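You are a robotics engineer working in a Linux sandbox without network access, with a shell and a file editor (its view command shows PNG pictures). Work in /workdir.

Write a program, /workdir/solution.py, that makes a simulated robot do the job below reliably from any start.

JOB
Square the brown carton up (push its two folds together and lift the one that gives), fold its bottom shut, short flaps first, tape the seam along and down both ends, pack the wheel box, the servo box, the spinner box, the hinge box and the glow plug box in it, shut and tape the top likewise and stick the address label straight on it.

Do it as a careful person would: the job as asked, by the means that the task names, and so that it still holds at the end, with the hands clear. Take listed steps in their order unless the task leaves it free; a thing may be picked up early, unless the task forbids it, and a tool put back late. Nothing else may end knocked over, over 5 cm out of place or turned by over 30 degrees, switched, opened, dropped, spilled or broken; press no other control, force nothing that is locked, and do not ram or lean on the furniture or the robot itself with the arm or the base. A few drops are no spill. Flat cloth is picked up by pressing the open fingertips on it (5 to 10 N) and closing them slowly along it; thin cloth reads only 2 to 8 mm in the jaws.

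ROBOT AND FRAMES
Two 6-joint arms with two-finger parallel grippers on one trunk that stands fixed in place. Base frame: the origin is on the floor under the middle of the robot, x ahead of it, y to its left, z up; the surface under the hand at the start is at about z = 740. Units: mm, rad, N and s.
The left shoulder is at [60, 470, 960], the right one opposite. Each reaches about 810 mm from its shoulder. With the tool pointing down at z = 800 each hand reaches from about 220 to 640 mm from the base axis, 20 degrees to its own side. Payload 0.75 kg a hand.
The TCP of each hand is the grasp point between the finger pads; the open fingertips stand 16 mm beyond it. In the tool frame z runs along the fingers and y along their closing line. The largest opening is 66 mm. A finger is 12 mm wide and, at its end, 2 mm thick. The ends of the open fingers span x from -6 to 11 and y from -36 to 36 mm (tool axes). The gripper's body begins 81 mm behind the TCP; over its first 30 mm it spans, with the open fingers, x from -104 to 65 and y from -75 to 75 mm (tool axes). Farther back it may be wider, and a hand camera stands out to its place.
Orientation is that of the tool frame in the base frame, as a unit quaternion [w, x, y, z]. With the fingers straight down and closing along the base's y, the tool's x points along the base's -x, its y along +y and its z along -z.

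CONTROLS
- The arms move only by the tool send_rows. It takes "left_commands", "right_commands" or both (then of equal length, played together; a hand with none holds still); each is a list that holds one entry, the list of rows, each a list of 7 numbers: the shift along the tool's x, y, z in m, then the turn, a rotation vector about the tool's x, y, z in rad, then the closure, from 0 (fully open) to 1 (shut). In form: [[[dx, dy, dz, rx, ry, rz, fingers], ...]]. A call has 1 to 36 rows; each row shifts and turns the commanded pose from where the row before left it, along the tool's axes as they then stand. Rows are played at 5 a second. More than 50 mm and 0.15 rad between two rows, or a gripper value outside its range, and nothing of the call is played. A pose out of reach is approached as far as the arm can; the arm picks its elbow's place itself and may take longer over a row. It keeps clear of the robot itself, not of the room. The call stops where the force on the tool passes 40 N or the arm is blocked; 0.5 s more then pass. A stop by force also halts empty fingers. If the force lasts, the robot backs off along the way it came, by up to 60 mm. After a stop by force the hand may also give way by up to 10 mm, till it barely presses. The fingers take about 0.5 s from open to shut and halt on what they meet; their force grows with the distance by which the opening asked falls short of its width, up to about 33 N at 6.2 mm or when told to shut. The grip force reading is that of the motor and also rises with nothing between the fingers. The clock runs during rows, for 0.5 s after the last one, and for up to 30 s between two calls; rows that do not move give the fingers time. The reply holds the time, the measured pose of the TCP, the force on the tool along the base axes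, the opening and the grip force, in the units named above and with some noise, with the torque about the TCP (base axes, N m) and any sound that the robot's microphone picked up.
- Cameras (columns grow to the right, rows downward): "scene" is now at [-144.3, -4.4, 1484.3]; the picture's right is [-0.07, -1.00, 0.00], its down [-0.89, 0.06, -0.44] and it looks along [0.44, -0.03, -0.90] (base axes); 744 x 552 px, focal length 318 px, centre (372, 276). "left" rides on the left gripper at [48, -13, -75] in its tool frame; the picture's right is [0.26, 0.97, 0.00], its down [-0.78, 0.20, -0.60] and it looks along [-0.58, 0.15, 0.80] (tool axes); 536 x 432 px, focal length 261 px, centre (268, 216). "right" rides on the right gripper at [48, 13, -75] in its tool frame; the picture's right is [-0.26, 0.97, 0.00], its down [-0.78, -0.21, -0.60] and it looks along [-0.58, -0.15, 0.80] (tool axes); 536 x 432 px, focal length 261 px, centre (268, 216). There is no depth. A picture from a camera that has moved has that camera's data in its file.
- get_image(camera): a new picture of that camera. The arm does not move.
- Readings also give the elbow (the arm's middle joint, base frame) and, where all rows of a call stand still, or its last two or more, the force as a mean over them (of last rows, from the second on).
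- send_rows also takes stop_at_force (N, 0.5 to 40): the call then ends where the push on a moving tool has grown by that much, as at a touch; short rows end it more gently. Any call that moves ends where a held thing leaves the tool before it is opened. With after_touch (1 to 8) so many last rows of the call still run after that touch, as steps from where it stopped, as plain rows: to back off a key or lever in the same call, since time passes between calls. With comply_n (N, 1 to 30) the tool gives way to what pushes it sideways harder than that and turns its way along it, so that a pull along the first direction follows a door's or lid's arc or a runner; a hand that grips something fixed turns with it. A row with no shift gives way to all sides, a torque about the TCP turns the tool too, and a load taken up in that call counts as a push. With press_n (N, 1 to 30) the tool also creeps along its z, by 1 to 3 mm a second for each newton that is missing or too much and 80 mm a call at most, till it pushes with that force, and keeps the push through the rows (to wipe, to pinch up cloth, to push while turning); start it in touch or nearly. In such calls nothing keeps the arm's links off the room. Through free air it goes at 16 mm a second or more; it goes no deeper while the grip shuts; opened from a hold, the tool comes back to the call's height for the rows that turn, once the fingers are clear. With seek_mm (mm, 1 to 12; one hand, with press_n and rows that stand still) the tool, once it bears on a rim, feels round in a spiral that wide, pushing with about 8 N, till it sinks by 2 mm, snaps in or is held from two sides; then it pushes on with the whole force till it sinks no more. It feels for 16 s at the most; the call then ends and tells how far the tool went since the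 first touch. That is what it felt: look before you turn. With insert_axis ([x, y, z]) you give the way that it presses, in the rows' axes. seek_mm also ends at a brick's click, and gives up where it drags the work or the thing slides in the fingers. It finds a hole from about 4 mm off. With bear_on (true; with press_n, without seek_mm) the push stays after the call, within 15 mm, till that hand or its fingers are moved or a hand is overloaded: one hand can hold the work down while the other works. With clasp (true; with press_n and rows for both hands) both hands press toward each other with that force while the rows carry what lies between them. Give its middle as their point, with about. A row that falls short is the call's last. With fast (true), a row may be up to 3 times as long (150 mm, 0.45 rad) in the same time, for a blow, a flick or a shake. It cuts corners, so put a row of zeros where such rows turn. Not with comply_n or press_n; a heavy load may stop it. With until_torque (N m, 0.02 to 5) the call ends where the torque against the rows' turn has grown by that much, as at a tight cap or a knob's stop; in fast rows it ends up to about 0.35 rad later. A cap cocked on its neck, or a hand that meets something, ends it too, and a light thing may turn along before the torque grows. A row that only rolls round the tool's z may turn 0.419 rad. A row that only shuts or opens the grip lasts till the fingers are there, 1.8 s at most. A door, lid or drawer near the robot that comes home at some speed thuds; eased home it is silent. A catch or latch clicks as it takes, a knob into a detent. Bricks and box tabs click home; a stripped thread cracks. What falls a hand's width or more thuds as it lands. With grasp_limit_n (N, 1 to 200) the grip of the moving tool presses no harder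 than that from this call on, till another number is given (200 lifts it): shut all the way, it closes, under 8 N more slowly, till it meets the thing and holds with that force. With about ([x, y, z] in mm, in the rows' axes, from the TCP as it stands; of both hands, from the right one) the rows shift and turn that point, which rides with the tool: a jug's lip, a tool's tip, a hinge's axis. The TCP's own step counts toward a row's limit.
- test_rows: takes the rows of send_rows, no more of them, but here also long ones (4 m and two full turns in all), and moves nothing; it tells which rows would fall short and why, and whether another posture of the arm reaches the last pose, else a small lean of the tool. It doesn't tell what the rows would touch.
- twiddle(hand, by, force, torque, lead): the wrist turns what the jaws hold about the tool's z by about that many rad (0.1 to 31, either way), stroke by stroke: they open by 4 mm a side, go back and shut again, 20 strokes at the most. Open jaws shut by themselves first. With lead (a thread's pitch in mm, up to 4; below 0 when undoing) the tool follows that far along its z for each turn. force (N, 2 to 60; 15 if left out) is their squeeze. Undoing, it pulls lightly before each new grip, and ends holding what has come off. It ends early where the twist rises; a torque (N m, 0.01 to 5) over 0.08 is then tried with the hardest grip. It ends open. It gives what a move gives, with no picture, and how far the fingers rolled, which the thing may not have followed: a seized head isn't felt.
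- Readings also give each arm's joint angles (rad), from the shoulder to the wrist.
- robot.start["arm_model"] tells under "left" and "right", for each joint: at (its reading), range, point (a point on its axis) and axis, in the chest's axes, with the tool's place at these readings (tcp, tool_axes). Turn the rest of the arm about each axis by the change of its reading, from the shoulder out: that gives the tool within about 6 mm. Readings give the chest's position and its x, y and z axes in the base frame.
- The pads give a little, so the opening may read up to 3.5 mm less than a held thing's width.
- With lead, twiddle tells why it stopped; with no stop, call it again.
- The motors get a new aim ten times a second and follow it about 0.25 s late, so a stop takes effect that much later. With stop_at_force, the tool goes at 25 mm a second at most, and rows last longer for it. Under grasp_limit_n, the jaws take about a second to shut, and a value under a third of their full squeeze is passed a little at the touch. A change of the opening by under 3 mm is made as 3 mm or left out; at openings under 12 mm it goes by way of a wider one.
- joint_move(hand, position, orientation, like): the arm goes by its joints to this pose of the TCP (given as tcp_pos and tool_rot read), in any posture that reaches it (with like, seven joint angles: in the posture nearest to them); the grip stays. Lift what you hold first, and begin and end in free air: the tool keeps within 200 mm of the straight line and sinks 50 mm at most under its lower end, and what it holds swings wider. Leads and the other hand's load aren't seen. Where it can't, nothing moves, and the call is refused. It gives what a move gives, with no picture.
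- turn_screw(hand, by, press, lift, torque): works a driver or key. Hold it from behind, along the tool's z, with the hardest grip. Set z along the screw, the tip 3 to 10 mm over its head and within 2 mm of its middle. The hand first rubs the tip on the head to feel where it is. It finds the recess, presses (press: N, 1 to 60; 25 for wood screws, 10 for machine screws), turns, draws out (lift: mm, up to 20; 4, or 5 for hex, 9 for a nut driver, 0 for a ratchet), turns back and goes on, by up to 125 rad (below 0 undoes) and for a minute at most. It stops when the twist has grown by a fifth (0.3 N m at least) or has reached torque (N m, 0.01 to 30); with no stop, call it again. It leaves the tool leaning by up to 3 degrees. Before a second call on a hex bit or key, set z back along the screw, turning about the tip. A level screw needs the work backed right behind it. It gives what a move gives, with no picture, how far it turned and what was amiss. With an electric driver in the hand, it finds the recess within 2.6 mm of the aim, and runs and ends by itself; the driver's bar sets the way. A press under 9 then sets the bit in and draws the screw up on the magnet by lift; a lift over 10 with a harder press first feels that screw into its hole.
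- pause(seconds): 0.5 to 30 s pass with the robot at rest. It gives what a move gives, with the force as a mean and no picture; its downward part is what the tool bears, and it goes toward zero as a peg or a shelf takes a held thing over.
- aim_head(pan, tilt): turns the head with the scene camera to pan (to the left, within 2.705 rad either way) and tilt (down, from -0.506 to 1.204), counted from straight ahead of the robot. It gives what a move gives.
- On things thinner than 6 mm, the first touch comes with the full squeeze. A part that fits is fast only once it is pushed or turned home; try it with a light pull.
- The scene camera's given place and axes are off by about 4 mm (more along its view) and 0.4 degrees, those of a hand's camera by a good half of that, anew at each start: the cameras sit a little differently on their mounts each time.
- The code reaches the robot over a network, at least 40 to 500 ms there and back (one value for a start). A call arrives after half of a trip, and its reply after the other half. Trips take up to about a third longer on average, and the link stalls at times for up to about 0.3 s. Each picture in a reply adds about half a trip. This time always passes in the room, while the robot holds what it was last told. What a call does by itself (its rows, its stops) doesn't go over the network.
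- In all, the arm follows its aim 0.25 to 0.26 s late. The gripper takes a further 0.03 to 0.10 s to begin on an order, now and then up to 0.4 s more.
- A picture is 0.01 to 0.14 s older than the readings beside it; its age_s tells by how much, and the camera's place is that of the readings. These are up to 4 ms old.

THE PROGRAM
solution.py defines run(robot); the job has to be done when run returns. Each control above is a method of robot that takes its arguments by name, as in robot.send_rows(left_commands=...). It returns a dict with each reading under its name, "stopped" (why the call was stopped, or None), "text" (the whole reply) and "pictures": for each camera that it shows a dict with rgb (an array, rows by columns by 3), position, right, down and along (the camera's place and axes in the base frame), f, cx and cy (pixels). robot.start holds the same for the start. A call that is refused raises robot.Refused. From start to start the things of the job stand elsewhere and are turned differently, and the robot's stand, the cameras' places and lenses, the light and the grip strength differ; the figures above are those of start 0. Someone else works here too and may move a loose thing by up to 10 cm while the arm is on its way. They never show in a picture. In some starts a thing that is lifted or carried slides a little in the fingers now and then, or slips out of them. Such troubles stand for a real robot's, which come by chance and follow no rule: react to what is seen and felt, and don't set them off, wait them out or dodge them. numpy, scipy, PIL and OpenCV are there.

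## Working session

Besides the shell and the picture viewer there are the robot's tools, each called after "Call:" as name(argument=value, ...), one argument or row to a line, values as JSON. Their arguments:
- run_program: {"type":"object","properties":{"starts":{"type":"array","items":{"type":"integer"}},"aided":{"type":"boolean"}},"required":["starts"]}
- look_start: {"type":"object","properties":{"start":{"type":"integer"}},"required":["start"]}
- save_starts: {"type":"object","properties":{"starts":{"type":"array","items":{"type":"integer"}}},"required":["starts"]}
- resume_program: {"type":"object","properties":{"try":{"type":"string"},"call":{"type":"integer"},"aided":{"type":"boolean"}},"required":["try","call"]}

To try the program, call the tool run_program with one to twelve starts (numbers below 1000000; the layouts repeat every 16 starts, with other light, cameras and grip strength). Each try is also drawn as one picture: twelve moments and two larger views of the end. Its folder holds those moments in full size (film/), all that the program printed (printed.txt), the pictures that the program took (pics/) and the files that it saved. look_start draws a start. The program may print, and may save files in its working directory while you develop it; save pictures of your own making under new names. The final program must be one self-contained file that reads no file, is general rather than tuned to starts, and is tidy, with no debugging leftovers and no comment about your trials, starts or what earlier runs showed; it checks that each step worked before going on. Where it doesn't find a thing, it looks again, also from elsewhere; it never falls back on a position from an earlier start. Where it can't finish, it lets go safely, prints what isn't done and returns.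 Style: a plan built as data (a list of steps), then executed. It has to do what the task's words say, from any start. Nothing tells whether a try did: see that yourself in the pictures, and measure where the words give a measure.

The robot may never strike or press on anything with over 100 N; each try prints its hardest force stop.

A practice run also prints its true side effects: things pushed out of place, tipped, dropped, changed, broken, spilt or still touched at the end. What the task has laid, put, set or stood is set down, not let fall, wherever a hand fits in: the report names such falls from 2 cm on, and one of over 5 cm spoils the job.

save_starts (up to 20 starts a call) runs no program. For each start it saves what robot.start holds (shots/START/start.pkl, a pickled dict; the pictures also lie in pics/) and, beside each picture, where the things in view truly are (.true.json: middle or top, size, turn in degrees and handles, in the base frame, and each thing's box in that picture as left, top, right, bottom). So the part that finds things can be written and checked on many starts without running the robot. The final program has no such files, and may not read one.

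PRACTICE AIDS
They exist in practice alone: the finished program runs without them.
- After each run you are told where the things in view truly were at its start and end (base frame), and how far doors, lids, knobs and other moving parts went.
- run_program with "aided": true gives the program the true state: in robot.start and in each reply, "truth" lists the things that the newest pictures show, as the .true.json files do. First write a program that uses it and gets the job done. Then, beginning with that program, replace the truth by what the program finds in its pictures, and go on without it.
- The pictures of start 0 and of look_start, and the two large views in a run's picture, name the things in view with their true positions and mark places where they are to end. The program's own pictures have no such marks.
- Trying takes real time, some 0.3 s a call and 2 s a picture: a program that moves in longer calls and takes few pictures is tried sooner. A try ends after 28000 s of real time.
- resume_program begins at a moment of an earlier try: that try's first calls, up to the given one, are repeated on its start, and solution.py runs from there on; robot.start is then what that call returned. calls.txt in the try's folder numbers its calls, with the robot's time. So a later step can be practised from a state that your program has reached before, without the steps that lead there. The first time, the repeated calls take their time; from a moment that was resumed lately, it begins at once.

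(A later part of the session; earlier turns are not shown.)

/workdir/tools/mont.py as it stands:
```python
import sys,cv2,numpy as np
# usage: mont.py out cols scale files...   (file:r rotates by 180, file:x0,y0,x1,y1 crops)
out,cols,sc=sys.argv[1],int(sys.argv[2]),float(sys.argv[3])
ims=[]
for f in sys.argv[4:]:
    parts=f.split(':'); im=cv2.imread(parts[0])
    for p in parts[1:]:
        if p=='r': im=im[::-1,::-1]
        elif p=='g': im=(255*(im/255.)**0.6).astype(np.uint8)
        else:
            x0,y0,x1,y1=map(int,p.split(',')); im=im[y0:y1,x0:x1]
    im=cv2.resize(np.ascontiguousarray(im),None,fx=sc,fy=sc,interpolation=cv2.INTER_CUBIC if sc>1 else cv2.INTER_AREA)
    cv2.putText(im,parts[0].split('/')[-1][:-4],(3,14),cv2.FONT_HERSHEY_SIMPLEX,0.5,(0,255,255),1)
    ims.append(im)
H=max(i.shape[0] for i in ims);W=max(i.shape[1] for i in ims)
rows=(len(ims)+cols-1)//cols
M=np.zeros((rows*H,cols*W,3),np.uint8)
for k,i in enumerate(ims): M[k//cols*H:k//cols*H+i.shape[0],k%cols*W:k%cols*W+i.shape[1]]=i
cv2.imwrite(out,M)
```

```bash
cd /workdir; tools/sq2 84 93 96 97 2>/dev/null | tail -50
```

```text
093_start65 R touch F24  first 7.3 last 6.7 | L touch F14 0.3 | push L23 R-17 lag 20 n3   87
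093_start66 R touch F29  first 7.8 last 6.8 | L touch F16 -0.1 | push L24 R-19 lag 26 n3   88
093_start68 R touch F21  first 7.8 last 7.6 | L touch F12 0.2 | push L22 R-18 lag 31 n5   88
093_start71 R touch F23  first 8.4 last 8.3 | L touch F15 -0.2 | push L22 R-20 lag 26 n4   81
093_start72 R touch F17  first 7.6 last 7.4 | L touch F18 2.1 | push L22 R-20 lag 19 n2   88
093_start73 R touch F24  first 8.1 last 7.7 | L touch F20 -0.8 | push L21 R-19 lag 18 n2   88
093_start74 R touch F20  first 6.9 last 6.0 | L touch F13 0.2 | push L22 R-16 lag 33 n5   88
093_start75 R touch F28  first 8.2 last 7.9 | L touch F21 -0.2 | push L24 R-20 lag 25 n4   85
093_start76 R touch F20  first 7.7 last 7.6 | L touch F 8 0.3 | push L24 R-22 lag 41 n7   86
093_start77 R touch F24  first 8.1 last 7.5 | L touch F16 0.0 | push L25 R-22 lag 31 n4   91
093_start78 R touch F18  first 3.1 last 2.9 | L touch F19 0.1 | push L22 R-19 lag 34 n5  TROUBLE 2
093_start78 R touch F15  first 5.7 last 5.5 | L touch F19 0.3 | push L25 R-20 lag 40 n6   86
096_start80 R touch F23  first 7.8 last 7.7 | L touch F13 -0.5 | push L25 R-17 lag 17 n2 15  94
096_start83 R touch F19  first 7.6 last 5.8 | L touch F15 -0.3 | push L24 R-23 lag 38 n5 13  87
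096_start84 R touch F16  first 7.3 last 7.1 | L touch F18 -0.1 | push L24 R-19 lag 32 n4 15  88
096_start85 R touch F24  first 8.2 last 8.6 | L touch F15 0.1 | push L27 R-19 lag 21 n3 15 TROUBLE 74
096_start86 R touch F15  first 7.8 last 9.6 | L touch F12 0.2 | push L25 R-14 lag 21 n3 14  93
096_start87 R touch F18  first 6.6 last 6.1 | L touch F17 -0.3 | push L26 R-23 lag 31 n4 13  86
096_start88 R touch F14  first 7.7 last 7.6 | L touch F30 0.8 | push L24 R-21 lag 20 n2 11  86
096_start89 R touch F18  first 6.8 last 6.8 | L touch F15 -0.3 | push L25 R-23 lag 23 n3 11  87
096_start90 R touch F16  first 5.3 last 4.8 | L touch F16 0.0 | push L24 R-19 lag 41 n6 41 TROUBLE 0
096_start90 R touch F20  first 8.6 last 8.2 | L touch F13 -0.3 | push L26 R-18 lag 37 n4 18  87
096_start92 R touch F13  first 7.6 last 7.2 | L touch F16 0.3 | push L23 R-20 lag 36 n5 16  85
096_start94 R touch F12  first 7.1 last 5.4 | L touch F22 0.5 | push L25 R-18 lag 39 n7 36 TROUBLE 2
096_start94 R touch F14  first 6.8 last 5.8 | L touch F20 0.6 | push L22 R-17 lag 29 n3 15  86
096_start95 R touch F13  first 5.9 last 5.0 | L touch F16 -0.5 | push L26 R-26 lag 44 n6 37 TROUBLE 2
096_start95 R touch F13  first 8.1 last 6.4 | L touch F18 0.5 | push L26 R-23 lag 39 n5 14  85
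```

```bash
cd /workdir; cat src/70_boxes.py src/80_label.py; cat src/30_finders.py
```

```text
# ---------------------------------------------------------------- the boxes

# Where each box goes: along the seam, and on which side of it. The tall ones stay clear of the short flaps' sweep.
SLOTS = {'wheel box': (64, 1), 'servo box': (3, 1), 'spinner box': (8, -1), 'hinge box': (-62, 1),
         'glow plug box': (-62, -1)}


def across(lie, quarter):
    return lie[1 - quarter % 2]


def greatest_roll(lie, quarter):
    """How far the hand may lean along its closing line, with the higher finger still well down beside the box."""
    return min(rad(14), (lie[2] - 14) / (across(lie, quarter) + 10))


def box_grasp(lie, quarter=0, pitch=17, skew=0, side=0):
    """The tool's pose in a box's frame: turned by some quarters, pitched about the closing line, askew, and rolled
    to one side."""
    roll = side * greatest_roll(lie, quarter)
    height = max(lie[2] - 20, 2.5 + 8.5 * np.sin(rad(pitch)) + (across(lie, quarter) / 2 + 10) * abs(roll))
    ahead = 10 if lie[0] > 80 else (lie[2] - height) / 2 * np.tan(rad(pitch - 17))
    axes = rot_z(rad(skew)) @ rot_x(roll) @ tool_axes((-np.sin(rad(pitch)), 0, -np.cos(rad(pitch))), x=X)
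    return pose(axes=rot_z(quarter * PI / 2)) @ tool_at(vec(-ahead, 0, height), axes, TIP)


@motion('left', 60, quarter=(0, 2))
def grasp_of_a_box(cell, _, name, **grasp):
    """From where the hand looks at a box, where it grasps it, and the box lifted over its neighbours."""
    frame, lie = cell.boxes[name]
    if across(lie, grasp['quarter']) + 0.45 * abs(grasp.get('skew', 0)) > 59:
        return []
    at = frame @ box_grasp(lie, **grasp)
    return [shifted(at, -85 * at[:3, 2]), shifted(at, -40 * at[:3, 2]), at, shifted(at, 50 * Z)]


@motion('left', 60, quarter=(0, 2, 1, 3), pitch=(17, 30, 40, 48), skew=(0, 16, -16, 28, -28), side=(0, 1, -1))
def carrying_aside(cell, arm, name, spot, quarter, pitch, skew, side):
    lie = cell.boxes[name][1]
    run = grasp_of_a_box.make(cell, arm, name, quarter=quarter, pitch=pitch, skew=skew, side=side)
    down = spot @ shifted(box_grasp(lie, quarter, pitch), abs(side) * 2 * Z)
    return run and run + [shifted(down, 50 * Z), down, shifted(down, -70 * down[:3, 2])]


def over_the_slot(carton, name):
    along, side = SLOTS[name]
    return carton.base @ pose((0.3 * along, 15, 222), tool_axes(-Z, x=-side * Y))


@motion('left', 50, ('carton', 'bench'))
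def lowering_into_the_carton(cell, _, name, lie):
    """Near the carton's ends the box goes down aslant, so that the hand passes the short flaps."""
    along, side = SLOTS[name]
    base, lean = cell.carton.base, np.sign(along) * rad(15) * (abs(along) > 30)
    slot = base @ pose((along, side * (21 if lie[0] > 80 else 35), 7 if lean else 5), rot_z(-side * PI / 2))
    slot = turned(slot, -lean * base[:3, 1], apply(base, (along - np.sign(along) * lie[1] / 2, 0, 7)))
    down = slot @ box_grasp(lie)
    up = Z - np.tan(lean) * base[:3, 0]
    return [over_the_slot(cell.carton, name), shifted(down, 85 * up), shifted(down, 40 * up), down]


def at_box(cell, action, name):
    """A motion as it applies to one box."""
    return action._replace(width=cell.boxes[name][1][1] + 16, touched=(name,))


def can_be_taken(cell, name, frame, options=grasp_of_a_box.options):
    """Whether a box that lies there can be taken beside the open carton, with reach to spare: as packing needs it,
    or by other grasps."""
    packing = Carton('upright', cell.packing_place, flaps=rad([-50, 0, -50, 0]))
    supposed = cell.supposing(boxes={**cell.boxes, name: (frame, cell.boxes[name][1])},
                              carton=cell.carton if cell.carton.stance == 'upright' else packing)
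    cost, ways = supposed.weigh(at_box(cell, grasp_of_a_box, name)._replace(options=options), name=name)
    return cost < 13 and bool(cell.left.ways([shifted(p, 16 * cell.left.outward(p)) for p in ways[cell.left].run]))


def pick_box(cell, action, name):
    """Grasps a box in the best way of a motion that begins with its grasp. Returns that way."""
    arm = cell.left

    def box_stays():
        before, lie = cell.boxes[name]
        found = cell.box_in(cell.look(arm), name, (before, (130, 130)))
        if found and np.array_equal(found[1], lie):
            cell.boxes[name] = found
        else:
            cell.see_box(name)
        frame, now = cell.boxes[name]
        turn = wrap(plan_of(frame)[2] - plan_of(before)[2], PI)
        cell.boxes[name] = on_bench(*frame[:2, 3], plan_of(before)[2] + turn), now
        return norm(frame[:2, 3] - before[:2, 3]) < 14 and abs(turn) < 0.2 and np.array_equal(now, lie)

    way = cell.approach(at_box(cell, action, name), box_stays, name=name)[arm]
    width = across(cell.boxes[name][1], way.option['quarter'])
    cell.move({arm: way.run[1]}, widths={arm: width + 20 + abs(way.option.get('skew', 0)) / 4})
    cell.settle(arm)
    cell.move({arm: way.run[2]}, speed=60, dwell=1)
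    cell.pinch(name, {arm: width - 2}, 5)
    frame, lie = cell.boxes[name]
    arm.hold(name, inverse(frame) @ way.run[2], [(0, 0, lie[2] / 2, norm(lie[:2]) / 2)],
             [shifted(way.run[3], 70 * Z - 20 * arm.outward(frame)), way.run[3], way.run[2], way.run[0]])
    return way


def set_down(cell):
    """Opens the left hand's fingers a little. Returns whether its box was still between them."""
    arm = cell.left
    held = arm.width > arm.girth - 6
    cell.grip({arm: arm.girth + 9})
    arm.hold(None)
    return held


def room_needed(cell, carton):
    """Balls (centres, radii) that cover where the carton will stand, and where the left hand goes to square it up."""
    taping, packing = on_bench(*cell.taping_place), on_bench(*cell.packing_place)
    centres = np.vstack([apply(taping, [(0, 0, 20)]), apply(packing, grid((-55, 0, 55), (-20, 20), 20))])
    radii = vec(160, *[105] * 6)
    if carton.stance == 'lying':
        track = cell.supposing(boxes={}, carton=carton).choose(push_on_the_folds)[cell.left].track
        hand, sizes = cell.left.balls(track, 0)
        edge = apply(carton.base, grid(np.linspace(-110, 110, 9), [(LENGTH + WIDTH) / 2 - 15], 10))
        centres, radii = np.vstack([centres, edge, *hand]), np.r_[radii, [28] * 9, np.tile(sizes + 8, len(hand))]
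    return centres, radii


def keeps_out(lie, frame, room):
    return (box_distance(*block(lie * (-0.5, -0.5, 0), lie * (0.5, 0.5, 1), frame), room[0]) > room[1]).all()


def may_stay(cell, name, room):
    frame, lie = cell.boxes[name]
    return keeps_out(lie, frame, room) and can_be_taken(cell, name, frame, carrying_aside.options)


def free_spots(cell, name, room, count=5):
    """The nearest frames to which a box can be moved; if none is left from which it can be packed, then others."""
    (frame, lie), shoulder = cell.boxes[name], cell.left.shoulder
    places = apply(cell.mat, grid(np.arange(FRONT_EDGE + 45, 160, 22), np.arange(LEFT_EDGE - 45, 200, -22), 10))
    reach = norm((places - shoulder)[:, :2], axis=1)
    gaps = np.min([box_distance(*box, places) for box in cell.obstacles('bench', name).values()], axis=0)
    usable = (reach > 230) & (reach < 600) & (gaps > lie[1] / 2 + 30) & (gaps > lie[0] / 2 + 12)
    effort = norm(places - frame[:3, 3], axis=1) + 3 * np.maximum(0, lie[0] / 2 + 40 - gaps) + 5 * np.maximum(0, reach - 530)
    turn = plan_of(frame)[2] - yaw_of(frame[:3, 3] - shoulder)
    free = [on_bench(*place[:2], turn + yaw_of(place - shoulder)) for place in places[usable][effort[usable].argsort()]]
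    free, spots = [spot for spot in free if keeps_out(lie, shifted(spot, -12 * Y), room)], []
    for action in (grasp_of_a_box, carrying_aside):
        for spot in free:
            if (len(spots) < count and all(gap(spot, other)[0] > 40 for other in spots)
                    and can_be_taken(cell, name, shifted(spot, -12 * Y), action.options)):
                spots.append(spot)
        if spots:
            break
    return spots


def move_aside(cell, name, room):
    arm = cell.left
    way = pick_box(cell, carrying_aside._replace(shared=choices(spot=free_spots(cell, name, room))), name)
    cell.move({arm: way.run[3]}, speed=100)
    cell.make_sure_of(arm)
    cell.move({arm: way.run[4:6]}, speed=[150, 60], dwell=1)
    if arm.at[2, 3] > arm.goal[2, 3] + 9:
        raise Mishap(f'something lies where the {name} was to go')
    held = set_down(cell)
    cell.move({arm: way.run[6]})
    if not held:
        raise Trouble(f'the {name} has slipped out of the fingers')
    cell.boxes[name] = way.option['spot'], cell.boxes[name][1]


def make_room(cell):
    """Moves aside the boxes that are in the way of the carton or would be out of reach behind it, and the flat carton
    if a hand has no room beside it."""
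    nudge = needed_nudge(cell)
    room = room_needed(cell, nudged(cell.carton, **nudge) if nudge else cell.carton)
    for name in sorted(cell.boxes, key=lambda name: cell.boxes[name][0][1, 3]):
        if not may_stay(cell, name, room):
            move_aside(cell, name, room)
    if nudge:
        nudge_carton(cell, nudge)


def has_room(cell):
    cell.park()
    view = cell.look()
    for name in cell.boxes:
        cell.see_box(name, view)
    if needed_nudge(cell):
        return False
    centres, radii = room_needed(cell, cell.carton)
    return all(may_stay(cell, name, (centres, radii - 8)) for name in cell.boxes)


def pack(cell, name):
    arm = cell.left
    cell.park(cell.right)
    if not arm.held:
        if not can_be_taken(cell, name, cell.boxes[name][0]):
            move_aside(cell, name, room_needed(cell, cell.carton))
        pick_box(cell, grasp_of_a_box, name)
        cell.move({arm: arm.way_back[1::-1]})
        cell.make_sure_of(arm)
    cell.see_carton()
    way = cell.approach(lowering_into_the_carton, name=name, lie=cell.boxes[name][1])[arm]
    cell.make_sure_of(arm)
    cell.move({arm: way.run[1:]}, speed=[150, 120, 50], dwell=1)
    if set_down(cell):
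        del cell.boxes[name]
    cell.move({arm: way.run[2::-1]})


def is_packed(cell, name):
    """Whether the fingers have set the box down in the carton, or the hand's camera sees it there.
    If not, it is found again on the bench."""
    arm = cell.left
    if name in cell.boxes and not arm.held:
        looking = cell.visit({arm: [over_the_slot(cell.carton, name)]}, {arm: FULL_OPENING})
        if looking and lies_inside(cell.look(arm), name, cell.carton):
            del cell.boxes[name]
        else:
            cell.see_box(name)
    return name not in cell.boxes
# ---------------------------------------------------------------- the label

PINCHED_AT = vec(-40, 0, 0)  # in the label's frame
# The fingertips' way from there, ahead and up. The label droops, so the hand draws back as it lays it down.
PEELING = [(-42, 12), (0, 3), (-12, 6), (-25, 30), (-25, 110)]
LAYING = [(16, 80), (16, 52), (9, 40), (4, 25), (0, 8)]
LEAVING = [(0, 12), (-32, 13), (-70, 40), (-70, 90)]
DABS = (47, 28, 9, -9, -28, -47)


def label_place(carton, side):
    """Where the label goes: on one long flap, along the seam."""
    return carton.frame @ pose((0, 34 * side, LONG_HINGE + CARD))


def label_route(frame, grasp, keys):
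    return [frame @ shifted(grasp, (ahead, 0, up)) for ahead, up in keys]


def label_grasp(facing, tilt, swerve, **_):
    return tool_at(PINCHED_AT, rot_y(rad(tilt)) @ tool_axes(heading(rad(swerve)), y=facing * Z), TIP)


@motion('right', 24, ('label', 'carton'), side=(1, -1), facing=(1, -1), tilt=(20, 28, 36), swerve=(0, -15, 15, 30))
def work_with_the_label(cell, _, **option):
    """The hand pinches the label's free end, peels it off its feeder, lays it on the carton and draws away."""
    peeling = label_route(cell.label, label_grasp(**option), PEELING)
    laying = label_route(label_place(cell.carton, option['side']), label_grasp(**option), LAYING + LEAVING)
    return peeling + [blend(peeling[-1], laying[0], k / 4) for k in (1, 2, 3)] + laying


def take_label(cell):
    arm = cell.right

    def label_stays():
        before, seen = cell.label, find_label(cell.look(), (cell.label, (110, 110)))
        cell.label = before if seen is None else seen
        return gap(before, cell.label)[0] < 12

    cell.park()
    cell.see_carton()
    cell.see_label()
    way = cell.approach(work_with_the_label, label_stays)[arm]
    cell.settle(arm)
    cell.move({arm: way.run[1]}, speed=60, dwell=1)
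    cell.grip({arm: 0})
    cell.move({arm: way.run[2:9]}, speed=[30, 50, 100] + [150] * 4)
    arm.hold('label', label_grasp(**way.option), np.c_[grid((-30, 0, 30), (-20, 20), -20), [20] * 6], way.run[4::-1])


def drooping(x, y, yaw, *bends):
    """The white part of a label that hangs from the fingers as three stiff strips, having slid in them a little."""
    frame, strips = pose(PINCHED_AT, rot_y(bends[0])) @ pose((x, y, 0), rot_z(yaw)) @ pose(-17 * X), []
    for length, bend in zip((38, 38, 23.5), (0, *bends[1:])):
        frame = frame @ pose(axes=rot_y(bend))
        strips.append(apply(frame, cuboid((0, -38, 0), (length, 38, 0))))
        frame = frame @ pose(38 * X)
    return np.array(strips)


def holds_label(cell):
    """Whether the head sees the label in the fingers; notes how it sits there."""
    arm = cell.right
    if not arm.held:
        return False
    view, frame, tilt = cell.look(), arm.at @ inverse(arm.grasp), np.arccos(abs(arm.grasp[2, 1]))
    (x, y, yaw, *_), support = fit([(view, whitish(view))], lambda values: apply(frame, drooping(*values)),
                                   (0, 0, 0, tilt, 0.25, 0.1), (5, 8, 0.15, 0.02, 0.1, 0.1), (12, 8, 4, 3))
    log('   held', x, y, deg(yaw), support)
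    if support < 0.4:
        arm.hold(None)
        return False
    arm.grasp = turned(shifted(arm.grasp, (-x, -y, 0)), -yaw * Z, PINCHED_AT)
    return True


@motion('right', 0, side=(1, -1))
def laying_of_the_label(cell, arm, side):
    return label_route(label_place(cell.carton, side), arm.grasp, LAYING + LEAVING)


@motion('left', 44, ('carton', 'other arm'), tilt=(42, 34, 50), facing=(1, -1))
def pressing_on(cell, _, side, tilt, facing):
    """Dabs all along the label; rubbing would drag the carton."""
    axes = tool_axes(-Z - np.tan(rad(tilt)) * X, y=facing * Y)
    keys = [(95, 80), (60, 35)] + [(x, z) for x in DABS for z in (14, -11, -11, -11, 14)] + [(-40, 70)]
    return [label_place(cell.carton, side) @ tool_at(vec(x, 0, z), axes, TIP - 8.5 * facing * X) for x, z in keys]


def stick_label(cell):
    """The right hand lays the label down and lets go once the left one presses on it."""
    left, right = cell.arms
    if not right.held:
        raise Trouble('no hand holds the label')
    laying = cell.approach(laying_of_the_label)[right]
    pressing = cell.choose(pressing_on, side=laying.option['side'])
    cell.swing(pressing, {left: pressing_on.width})
    cell.settle(right)
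    cell.move({right: laying.run[1:len(LAYING)]}, speed=40)
    cell.move(legs(pressing, 1, 15), speed=70)
    cell.move({right: laying.run[len(LAYING):]}, speed=[20, 30, 100, 100], widths={right: 8})
    right.hold(None)
    cell.label_on_top = label_place(cell.carton, laying.option['side'])
    cell.move(legs(pressing, 15), speed=70)


def label_is_on(cell):
    """Whether the label lies flat, straight and wholly on the carton's top."""
    if cell.label_on_top is None:
        return False
    cell.park()
    top, view = cell.see_carton().frame @ pose((LONG_HINGE + CARD) * Z), cell.look()
    (x, y, yaw), support = fit([(view, whitish(view))], lambda p: apply(top @ pose((*p[:2], 0), rot_z(p[2])), LABEL_WHITE),
                               plan_of(inverse(top) @ cell.label_on_top), (15, 15, 0.1), (12, 8, 4, 3))
    log('   on', x, y, deg(yaw), support)
    return support > 0.7 and abs(yaw) < rad(6) and abs(x) < LENGTH / 2 - LABEL_HALF[0] and abs(y) < 44
# ---------------------------------------------------------------- the boxes, the tape gun and the label

FRONT_EDGE, LEFT_EDGE, LEAFLET_FOOT = -170, 595, 145  # in the mat's frame

BOXES = {'hinge box': (vec(58, 40, 20), 45), 'glow plug box': (vec(56, 36, 22), 3), 'wheel box': (vec(92, 50, 26), 138),
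         'servo box': (vec(62, 45, 30), 223), 'spinner box': (vec(56, 42, 40), 20)}  # size and hue

# The gun's frame lies in its handle: x toward the roller, y toward the roll, z up as it lies on the bench.
ROLL_MIDDLE, ROLLER, NOSE, HELD_AT = vec(131, 27.3, 0), vec(237, -32, 0), vec(245, -34, -29), vec(50, 0, 0)
RIM = np.array([heading(a) for a in np.arange(32) * PI / 16])
TAPE = np.array([np.vstack([rim - 25 * Z, rim + 23 * Z])  # on the roll, and from there round the roller
                 for rim in (ROLL_MIDDLE + 53.3 * RIM, np.vstack([ROLLER + 11 * RIM[1:], (178, 53, 0)]))])
HANDLE = np.array([[(x, s * y, k * z) for x in (-56, 70) for s in (1, -1) for k in (1, -1)
                    for y, z in ((10.5, 11.4), (6.5, 16.4))]])
GUN_HEIGHT = 29.0

# The label's frame lies in its middle, x toward its printed header.
LABEL_HALF, FEEDER_HEIGHT = vec(57, 38, 0), 74.0
LABEL_WHITE = cuboid((-57, -38, 0), (42.5, 38, 0))[None]
FEEDER = cuboid((-24, -58, -FEEDER_HEIGHT), (84, 58, -1.5))[None]


def densest(view, image, region, height, blur):
    """Where in a region (frame, half sizes) an image is fullest at some height over the bench, and how full."""
    frame, half = region
    xs, ys = (np.arange(-h, h + 1, 3) for h in half)
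    points = apply(frame, grid(xs, ys)).reshape(len(xs), len(ys), 3) * (1, 1, 0) + (BENCH + height) * Z
    plan = cv2.GaussianBlur(view.at(points, image) * view.sees(points), (0, 0), blur / 3)
    return points.reshape(-1, 3)[plan.argmax()], plan.max()


def filled(view, image, middle, radius):
    """The convex patch that the image's marks span within some distance of a point, and its middle at that height."""
    patch = np.zeros(image.shape, np.uint8)
    size = view.focal * radius / ((middle - view.eye) @ view.pose[:3, 2])
    cv2.circle(patch, view.project(middle).astype(int).tolist(), int(size), 1, -1)
    _, parts, stats, _ = cv2.connectedComponentsWithStats(patch * (image > 0.5))
    areas = stats[1:, cv2.CC_STAT_AREA]
    patch[:] = 0
    if len(areas):
        large = np.isin(parts, 1 + np.flatnonzero(areas > 0.1 * areas.max()))
        cv2.fillConvexPoly(patch, cv2.convexHull(cv2.findNonZero(np.uint8(large))), 1)
        middle = view.onto(np.argwhere(patch).mean(0)[::-1] + 0.5, middle[2])
    return cv2.GaussianBlur(np.float32(patch), (0, 0), 0.7), middle


def find_box(view, name, region, mat):
    """A box's frame on the bench and its size as it lies (length, width, height), or None."""
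    size, hue = BOXES[name]
    image = view.tint(hue, 8, 0.28, 0.42) if hue < 90 else view.tint(hue, 20, 0.18, 0.3)
    places = apply(inverse(mat), view.onto(np.indices(image.shape[::-1]).T + 0.5, BENCH + size[2]))
    image[(places[..., 0] < FRONT_EDGE - size[2]) | (places[..., 1] > LEFT_EDGE - 10)] = 0
    if hue > 200:
        on_mat = (view.covered_by(apply(mat, MAT * 1.04), 4) > 0) & (image > 0.5)
        if on_mat.any():
            image[on_mat & (view.saturation < 1.45 * min(np.median(view.saturation[on_mat]), 0.45))] = 0
    middle, fullness = densest(view, image, region, size[2] * 0.7, 14)
    if fullness < 0.12:
        return None
    middle = filled(view, image, middle, 0.8 * norm(size))[1]
    image, middle = filled(view, image, middle, 0.5 * norm(size) + 18)
    results = []
    for order, handicap in (((0, 1, 2), 0), ((0, 2, 1), 0.15), ((1, 2, 0), 0.15)):
        lie = size[list(order)]
        shape = cuboid(lie * (-0.5, -0.5, 0), lie * (0.5, 0.5, 1))[None]
        rough, _ = search(view, image, shape, on_bench(*middle[:2], 0), 21, rad(np.arange(0, 180, 10)), 3)
        plan, support = fit([(view, image)], lambda p: apply(on_bench(*p), shape), plan_of(rough), (10, 10, 0.2), (6, 3))
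        results.append((support - handicap, on_bench(*plan), lie))
        if results[0][0] > 0.75:
            break
    support, frame, lie = max(results, key=lambda result: result[0])
    return (frame, lie) if support > 0.45 else None


def lies_inside(view, name, carton):
    """Whether a box shows in the open carton. Those that are near the card's hue have a stronger colour than it."""
    size, hue = BOXES[name]
    floor = apply(carton.base, grid(range(-100, 101, 5), range(-65, 66, 5), 10))
    card = np.median(view.at(floor, view.saturation)[view.at(floor, cardlike(view)) > 0.5])
    image = view.tint(hue, 8, 1.25 * card, 1.45 * card) if hue < 90 else view.tint(hue, 20, 0.18, 0.3)
    return densest(view, image * (view.light > 0.25), (carton.base, (96, 62)), size[2] + 5, 14)[1] > 0.15


def gun_sights(view):
    return [(view, edges_in(view.tint(31, 9, 0.5, 0.75))), (view, edges_in(view.tint(217, 18, 0.15, 0.4)))]


def find_gun(view, region):
    """The frame of the tape gun as it lies on the bench, or None."""
    hub, fullness = densest(view, view.tint(217, 18, 0.45, 0.65), region, 52, 24)
    if fullness < 0.4:
        return None
    blue, yaws = view.tint(217, 18, 0.2, 0.4), rad(np.arange(-180, 180, 3))
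    frames = [tool_at(hub - 23 * Z, rot_z(yaw), ROLL_MIDDLE) for yaw in yaws]
    spine = np.array([apply(frame, grid(range(-40, 61, 5), [0], 14)) for frame in frames])
    rough = plan_of(frames[np.argmax((view.at(spine, blue) * view.sees(spine)).sum(1))])

    def model(plan):
        frame = shifted(on_bench(*plan), GUN_HEIGHT * Z)
        return [(view.pose, apply(frame, TAPE[:1])), (view.pose, apply(frame, HANDLE))]

    plan, counts = adjust(gun_sights(view), model, rough, vec(20, 20, 0.1), (16, 8, 4, 3) if view.arm else (5, 3, 2))
    if (counts[:, 0] < np.maximum(0.35 * counts[:, 1], 12)).any():
        return None
    return shifted(on_bench(*plan), GUN_HEIGHT * Z)


def find_held_gun(view, frame):
    """The frame of the tape gun in the hand, given where it would be had it not slid or twisted, or None."""
    def placed(values):
        return frame @ pose(HELD_AT + values[:3], rot_y(values[3])) @ pose(-HELD_AT)

    def model(values):
        return [(view.pose, apply(placed(values), part)) for part in (TAPE, HANDLE)]

    fits = (adjust(gun_sights(view), model, vec(0, 0, 0, twist), vec(1.5, 3, 8, 0.1), (8, 4, 3))
            for twist in rad([0, -9, 9, -18, 18]))
    values, counts = max(fits, key=lambda found: found[1][:, 0].sum())
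    return placed(values) if counts[0, 0] > max(0.3 * counts[0, 1], 40) else None


def whitish(view):
    return np.float32(ramp(view.light, 1.05, 1.55) * ramp(view.saturation, 0.3, 0.2))


def find_label(view, region):
    """The frame of the label as it lies on its feeder, or None."""
    dark, white = np.float32(ramp(view.light, 0.9, 0.6)), whitish(view)
    size = int(view.focal * 16 / norm(region[0][:3, 3] - view.eye)) // 2 * 2 + 1
    white = cv2.morphologyEx(white, cv2.MORPH_CLOSE, np.ones((size, size), np.uint8))
    middle, fullness = densest(view, white, region, FEEDER_HEIGHT, 24)
    if fullness < 0.5:
        return None
    rough, _ = search(view, white, LABEL_WHITE, pose(middle), 36, rad(np.arange(-36, 37, 4)), 3)

    def model(plan):
        frame = shifted(on_bench(*plan), FEEDER_HEIGHT * Z)
        return [(view.pose, apply(frame, LABEL_WHITE)), (view.pose, apply(frame, FEEDER))]

    sights = [(view, edges_in(white)), (view, edges_in(dark))]
    plan, counts = adjust(sights, model, plan_of(rough), vec(10, 10, 0.1), (8, 4, 3) if view.arm else (4, 2))
    return shifted(on_bench(*plan), FEEDER_HEIGHT * Z) if counts[0, 0] > max(0.6 * counts[0, 1], 20) else None
```

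```bash
cd /workdir; M=1 L=1 W=200 tools/brief 96 90 3 5 | tail -60
```

```text
 TROUBLE the fingers have missed the spinner box
 m 97 188s l[553 260 858] e[1.9 -1 -1.8] 0.4 F[0 0 -4] w57.6 g0 r[495 -319 814] e[0.1 0.3 -1.4] 0.2 F[-3 0 2] w0.0 g18
 look v029s 98 bbf=0 btf=0 bw=178 fbf=0 rbf=0 rw=2 ton[504.0, -49.0, 742.0] -85.0 0 ide[460.0, -52.0, 819.0] -85.0 None
 carton lying [513 -124] az 5 corner 0 [1 -1 0 0] sup 1.00
 CHECK FAILED square the carton up
 way push_on_the_folds l {facing: -1, skew: 0, offset: -34} cost 6.6 slack 0.33 q5 0.61 q3 1.26 {}
 way push_on_the_folds r {facing: 1, skew: -15, offset: -34} cost 10.3 slack 0.51 q5 0.77 q3 1.83 {label: -5}
 way push_on_the_folds l {facing: -1, skew: 0, offset: -34} cost 6.6 slack 0.33 q5 0.61 q3 1.26 {}
 way push_on_the_folds r {facing: 1, skew: -15, offset: -34} cost 10.3 slack 0.51 q5 0.77 q3 1.83 {label: -5}
 m 99 200s l[464 77 816] e[-0.2 -0.6 -1.4] 0.1 F[2 -1 3] w0.0 g19 r[493 -332 814] e[0.1 -0.1 -1.3] 0.5 F[-4 2 0] w0.0 g18
 look v030s 100 bbf=0 bw=178 fbf=0 lbf=0 ltf=0 lw=2 rbf=0 rw=2 ton[504.0, -49.0, 742.0] -85.0 0 ide[460.0, -52.0, 819.0] -85.0 None
 m 101 203s l[464 77 746] e[0.5 -3 6.8] 0.4 F[-11 10 13] w0.0 g20 r[493 -332 747] e[1.3 -0.2 6] 1.1 F[-16 -4 20] w0.0 g18
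 touch -3.149119647229554
 touch -0.8434417714885285
 m 102 205s l[464 77 759] e[-2.2 0.2 -6.2] 0.5 F[-3 4 3] w0.0 g20 r[493 -332 769] e[1.4 -1.6 -0.3] 0.4 F[-6 -1 4] w0.0 g18
 m 103 207s l[465 61 753] e[3.3 6.4 -0.7] 0.4 F[-10 14 8] w0.0 g20 r[492 -316 761] e[4.6 -7.9 0.6] 1.3 F[2 -9 1] w0.0 g17
 m 104 209s l[466 55 753] e[5.8 11 -0.9] 0.7 F[-13 17 11] w0.0 g19 r[491 -311 761] e[6.1 -14.1 0.7] 1.6 F[-1 -12 4] w0.0 g18
 m 105 210s l[466 52 753] e[9 13.5 -0.5] 0.9 F[-11 20 10] w0.0 g21 r[491 -307 761] e[8.4 -18 0.4] 2.3 F[3 -14 2] w0.0 g17
 m 106 211s l[466 48 753] e[9.4 16.3 -0.5] 1.1 F[-14 26 15] w0.0 g20 r[490 -304 761] e[9.1 -21.5 0.2] 2.7 F[1 -18 6] w0.0 g18
 m 107 215s l[465 62 761] e[3.5 9 -8.4] 1.0 F[9 -2 -6] w0.0 g20 r[488 -273 859] e[2.7 -7.2 0.5] 1.0 F[1 -5 -3] w0.0 g18
 excess 18.0426081791324
 m 108 220s l[473 -30 921] e[6.1 5.4 -8.8] 1.0 F[-6 10 0] w0.0 g20 r[481 -212 901] e[2.3 -2.2 0.8] 0.6 F[2 -4 3] w0.0 g18
 m 110 242s l[463 84 812] e[-0 -1.2 -4.2] 0.6 F[6 -5 -5] w0.0 g19 r[486 -262 929] e[0.1 1 -0.6] 0.3 F[0 0 -4] w0.0 g18
 look v031s 111 bbf=0 bw=94 fbf=0 lbf=0 ltf=0 lw=85 rbf=0 rw=85 ton[508.0, -78.0, 742.0] -86.0 0 ide[463.0, -81.0, 818.0] -86.0 None
 carton lying [511 -83] az 4 corner 87 [-0 1 0 0] sup 0.85
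== 4 stand it bottom up (call 111, 242s, cpu 35)
 way lift_by_the_flap r {tilt: 35, lag: 10, swerve: 10, facing: -1} cost 9.7 slack 0.45 q5 0.31 q3 0.53 {}
 m 112 245s r[493 -141 984] e[1.1 1.9 -1.2] 0.7 F[6 4 -3] w43.6 g0
 m 114 248s r[362 -96 923] e[-1.8 -1.5 1.8] 0.4 F[1 1 2] w43.6 g0
 look v032s 115 bbf=0 bw=94 fbf=0 lbf=0 ltf=0 lw=85 rbf=0 rw=85 ton[508.0, -78.0, 742.0] -86.0 0 ide[463.0, -81.0, 818.0] -86.0 None
 m 116 250s r[401 -85 895] e[-0.6 0.3 0.2] 0.2 F[-3 -6 1] w43.6 g0
 m 117 252s r[401 -85 895] e[2 5.2 6.8] 1.4 F[-5 -2 9] w17.6 g25
 TROUBLE the fingers have missed the flap
 m 120 257s l[463 84 812] e[-0.2 0.5 -3.1] 0.6 F[5 -3 -4] w0.0 g20 r[362 -96 923] e[0.1 0.9 -1.2] 0.3 F[3 5 -3] w43.6 g0
 look v033s 121 bbf=0 bw=93 fbf=0 lbf=0 ltf=0 lw=86 rbf=0 rw=86 ton[511.0, -77.0, 742.0] -87.0 0 ide[466.0, -80.0, 818.0] -87.0 None
 carton lying [514 -81] az 4 corner 88 [-0 1 0 1] sup 0.90
 CHECK FAILED stand it bottom up
 way lift_by_the_flap r {tilt: 35, lag: 10, swerve: 10, facing: -1} cost 8.3 slack 0.45 q5 0.31 q3 0.54 {}
 m 122 259s r[364 -92 923] e[-1.4 0.5 0.2] 0.4 F[-2 -6 2] w43.6 g0
 look v034s 123 bbf=0 bw=93 fbf=0 lbf=0 ltf=0 lw=86 rbf=0 rw=86 ton[511.0, -77.0, 742.0] -87.0 0 ide[466.0, -80.0, 818.0] -87.0 None
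 m 124 261s r[404 -81 895] e[0.5 2.1 0.4] 0.4 F[-4 -4 1] w43.6 g0
 m 125 263s r[404 -81 895] e[2.3 8.3 8.5] 1.8 F[-4 0 9] w16.3 g25
 TROUBLE the fingers have missed the flap
 m 128 268s l[463 84 812] e[-0.2 -0.1 -0.6] 0.1 F[0 0 -2] w0.0 g20 r[364 -92 923] e[-0.9 -0.3 -2] 0.2 F[3 6 -3] w44.0 g0
 look v035s 129 bbf=1 bw=93 fbf=0 lbf=0 ltf=0 lw=86 rbf=0 rw=86 ton[513.0, -76.0, 742.0] -87.0 0 ide[469.0, -79.0, 818.0] -87.0 None
 carton lying [517 -80] az 3 corner 88 [-0 1 0 1] sup 0.88
 CHECK FAILED stand it bottom up
 way lift_by_the_flap r {tilt: 35, lag: 10, swerve: 10, facing: -1} cost 8.3 slack 0.45 q5 0.31 q3 0.54 {}
 m 130 270s r[367 -90 923] e[-1.3 0.3 -0.1] 0.3 F[-2 -6 2] w44.0 g0
 look v036s 131 bbf=1 bw=93 fbf=0 lbf=0 ltf=0 lw=86 rbf=0 rw=86 ton[513.0, -76.0, 742.0] -87.0 0 ide[469.0, -79.0, 818.0] -87.0 None
 m 132 272s r[407 -79 895] e[-1.6 0.5 -0.3] 0.3 F[-3 -5 1] w44.0 g0
 m 133 273s r[407 -79 895] e[0.1 6 6] 1.6 F[-4 -1 10] w17.8 g25
 TROUBLE the fingers have missed the flap
 m 136 278s l[463 84 812] e[0.1 0.4 -0] 0.4 F[4 -1 0] w0.0 g20 r[367 -90 923] e[-0.6 1.2 -3.4] 0.4 F[4 6 -2] w44.0 g0
 look v037s 137 bbf=0 bw=91 fbf=0 lbf=0 ltf=0 lw=88 rbf=0 rw=88 ton[516.0, -76.0, 742.0] -87.0 0 ide[471.0, -78.0, 818.0] -87.0 None
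 carton lying [519 -78] az 3 corner 90 [0 2 0 2] sup 0.89
 CHECK FAILED stand it bottom up
GAVE UP stand it bottom up the fingers have missed the flap
 m 138 282s l[330 420 1080] e[0.5 -4 1.3] 0.2 F[5 -2 1] w0.0 g20
 m 139 286s r[330 -420 1080] e[0.6 -0.4 2.4] 0.5 F[0 0 -3] w44.0 g0
```

```bash
cd /workdir; M=1 L=1 W=200 tools/brief 96 94 4 5 | tail -40
```

```text
== 4 stand it bottom up (call 78, 162s, cpu 21)
 way lift_by_the_flap r {tilt: 15, lag: 17, swerve: 10, facing: -1} cost 8.4 slack 0.57 q5 0.32 q3 0.87 {}
 m 79 165s r[492 -9 975] e[3.7 -2.5 -6.1] 1.0 F[7 6 -3] w43.7 g0
 m 81 169s r[350 -24 908] e[0.2 4.3 1.7] 0.3 F[1 2 2] w43.7 g0
 look v028s 82 bbf=0 bw=94 fbf=0 lbf=0 ltf=0 lw=85 rbf=0 rw=85 ton[496.0, 30.0, 742.0] -74.0 0 ide[453.0, 17.0, 818.0] -74.0 None
 m 83 170s r[393 -2 895] e[-0.8 2.1 -1.8] 0.4 F[-3 -6 3] w43.7 g0
 m 84 172s r[393 -2 895] e[0.6 6.9 8] 1.7 F[-5 -4 9] w3.4 g31
 m 85 177s r[456 -44 976] e[2.5 0.9 12.8] 1.7 F[4 4 8] w2.3 g31
 m 86 178s r[456 -44 976] e[0.9 0.7 7.9] 1.1 F[0 1 3] w36.5 g0
 m 87 179s r[453 -59 1018] e[2.6 -1.9 -3.7] 0.3 F[-1 0 -4] w36.5 g0
 look v029s 88 bbf=1 bw=94 fbf=0 lbf=0 ltf=0 lw=85 rbf=0 rw=85 ton[379.0, -147.0, 865.0] -39.0 82 ide[423.0, -92.0, 920.0] -39.0 None
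 m 89 183s l[517 232 868] e[-2.5 -3.5 0.5] 0.5 F[1 1 -2] w0.0 g24
 m 91 189s l[330 420 1080] e[0.8 -2.6 4.6] 0.6 F[1 0 -3] w0.0 g24 r[330 -420 1080] e[1.8 0.5 3.6] 0.4 F[6 2 3] w36.5 g0
 look v030s 92 fbf=0 ftf=1 lbf=0 rbf=0 rw=76 ton[416.0, -119.0, 866.0] -45.0 90 ide[470.0, -65.0, 911.0] -45.0 None
 carton bottom up [487 -79] az 135 corner 76 [-2 4 5 -5] sup 0.85
 CHECK FAILED stand it bottom up
 TROUBLE no way is found for the carry by the flaps
 look v031s 93 fbf=0 ftf=1 lbf=0 rbf=0 rw=76 ton[416.0, -119.0, 866.0] -45.0 90 ide[470.0, -65.0, 911.0] -45.0 None
 carton bottom up [488 -79] az 135 corner 75 [-2 4 5 -4] sup 0.86
 CHECK FAILED stand it bottom up
 TROUBLE no way is found for the carry by the flaps
 look v032s 94 fbf=0 ftf=1 lbf=0 rbf=0 rw=76 ton[416.0, -119.0, 866.0] -45.0 90 ide[470.0, -65.0, 911.0] -45.0 None
 carton bottom up [488 -79] az 135 corner 75 [-2 4 5 -4] sup 0.86
 CHECK FAILED stand it bottom up
GAVE UP stand it bottom up no way is found for the carry by the flaps
```

```bash
cd /workdir; python3 tools/mont.py v/a.png 3 2 runs/096_start94/v028s.png:230,130,560,400 runs/096_start94/v029s.png:230,130,560,400 runs/096_start94/v030s.png:230,130,560,400; ls runs/096_start94 | head -30
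```

```text
calls.txt
film
film.png
out.txt
pics
printed.txt
solution.py
state_01.pkl
state_02.pkl
state_03.pkl
state_04.pkl
v001s.pkl
v001s.png
v018s.pkl
v018s.png
v019s.pkl
v019s.png
v020s.pkl
v020s.png
v021s.pkl
v021s.png
v022s.pkl
v022s.png
v023s.pkl
v023s.png
v024s.pkl
v024s.png
v025s.pkl
v025s.png
v026s.pkl
```

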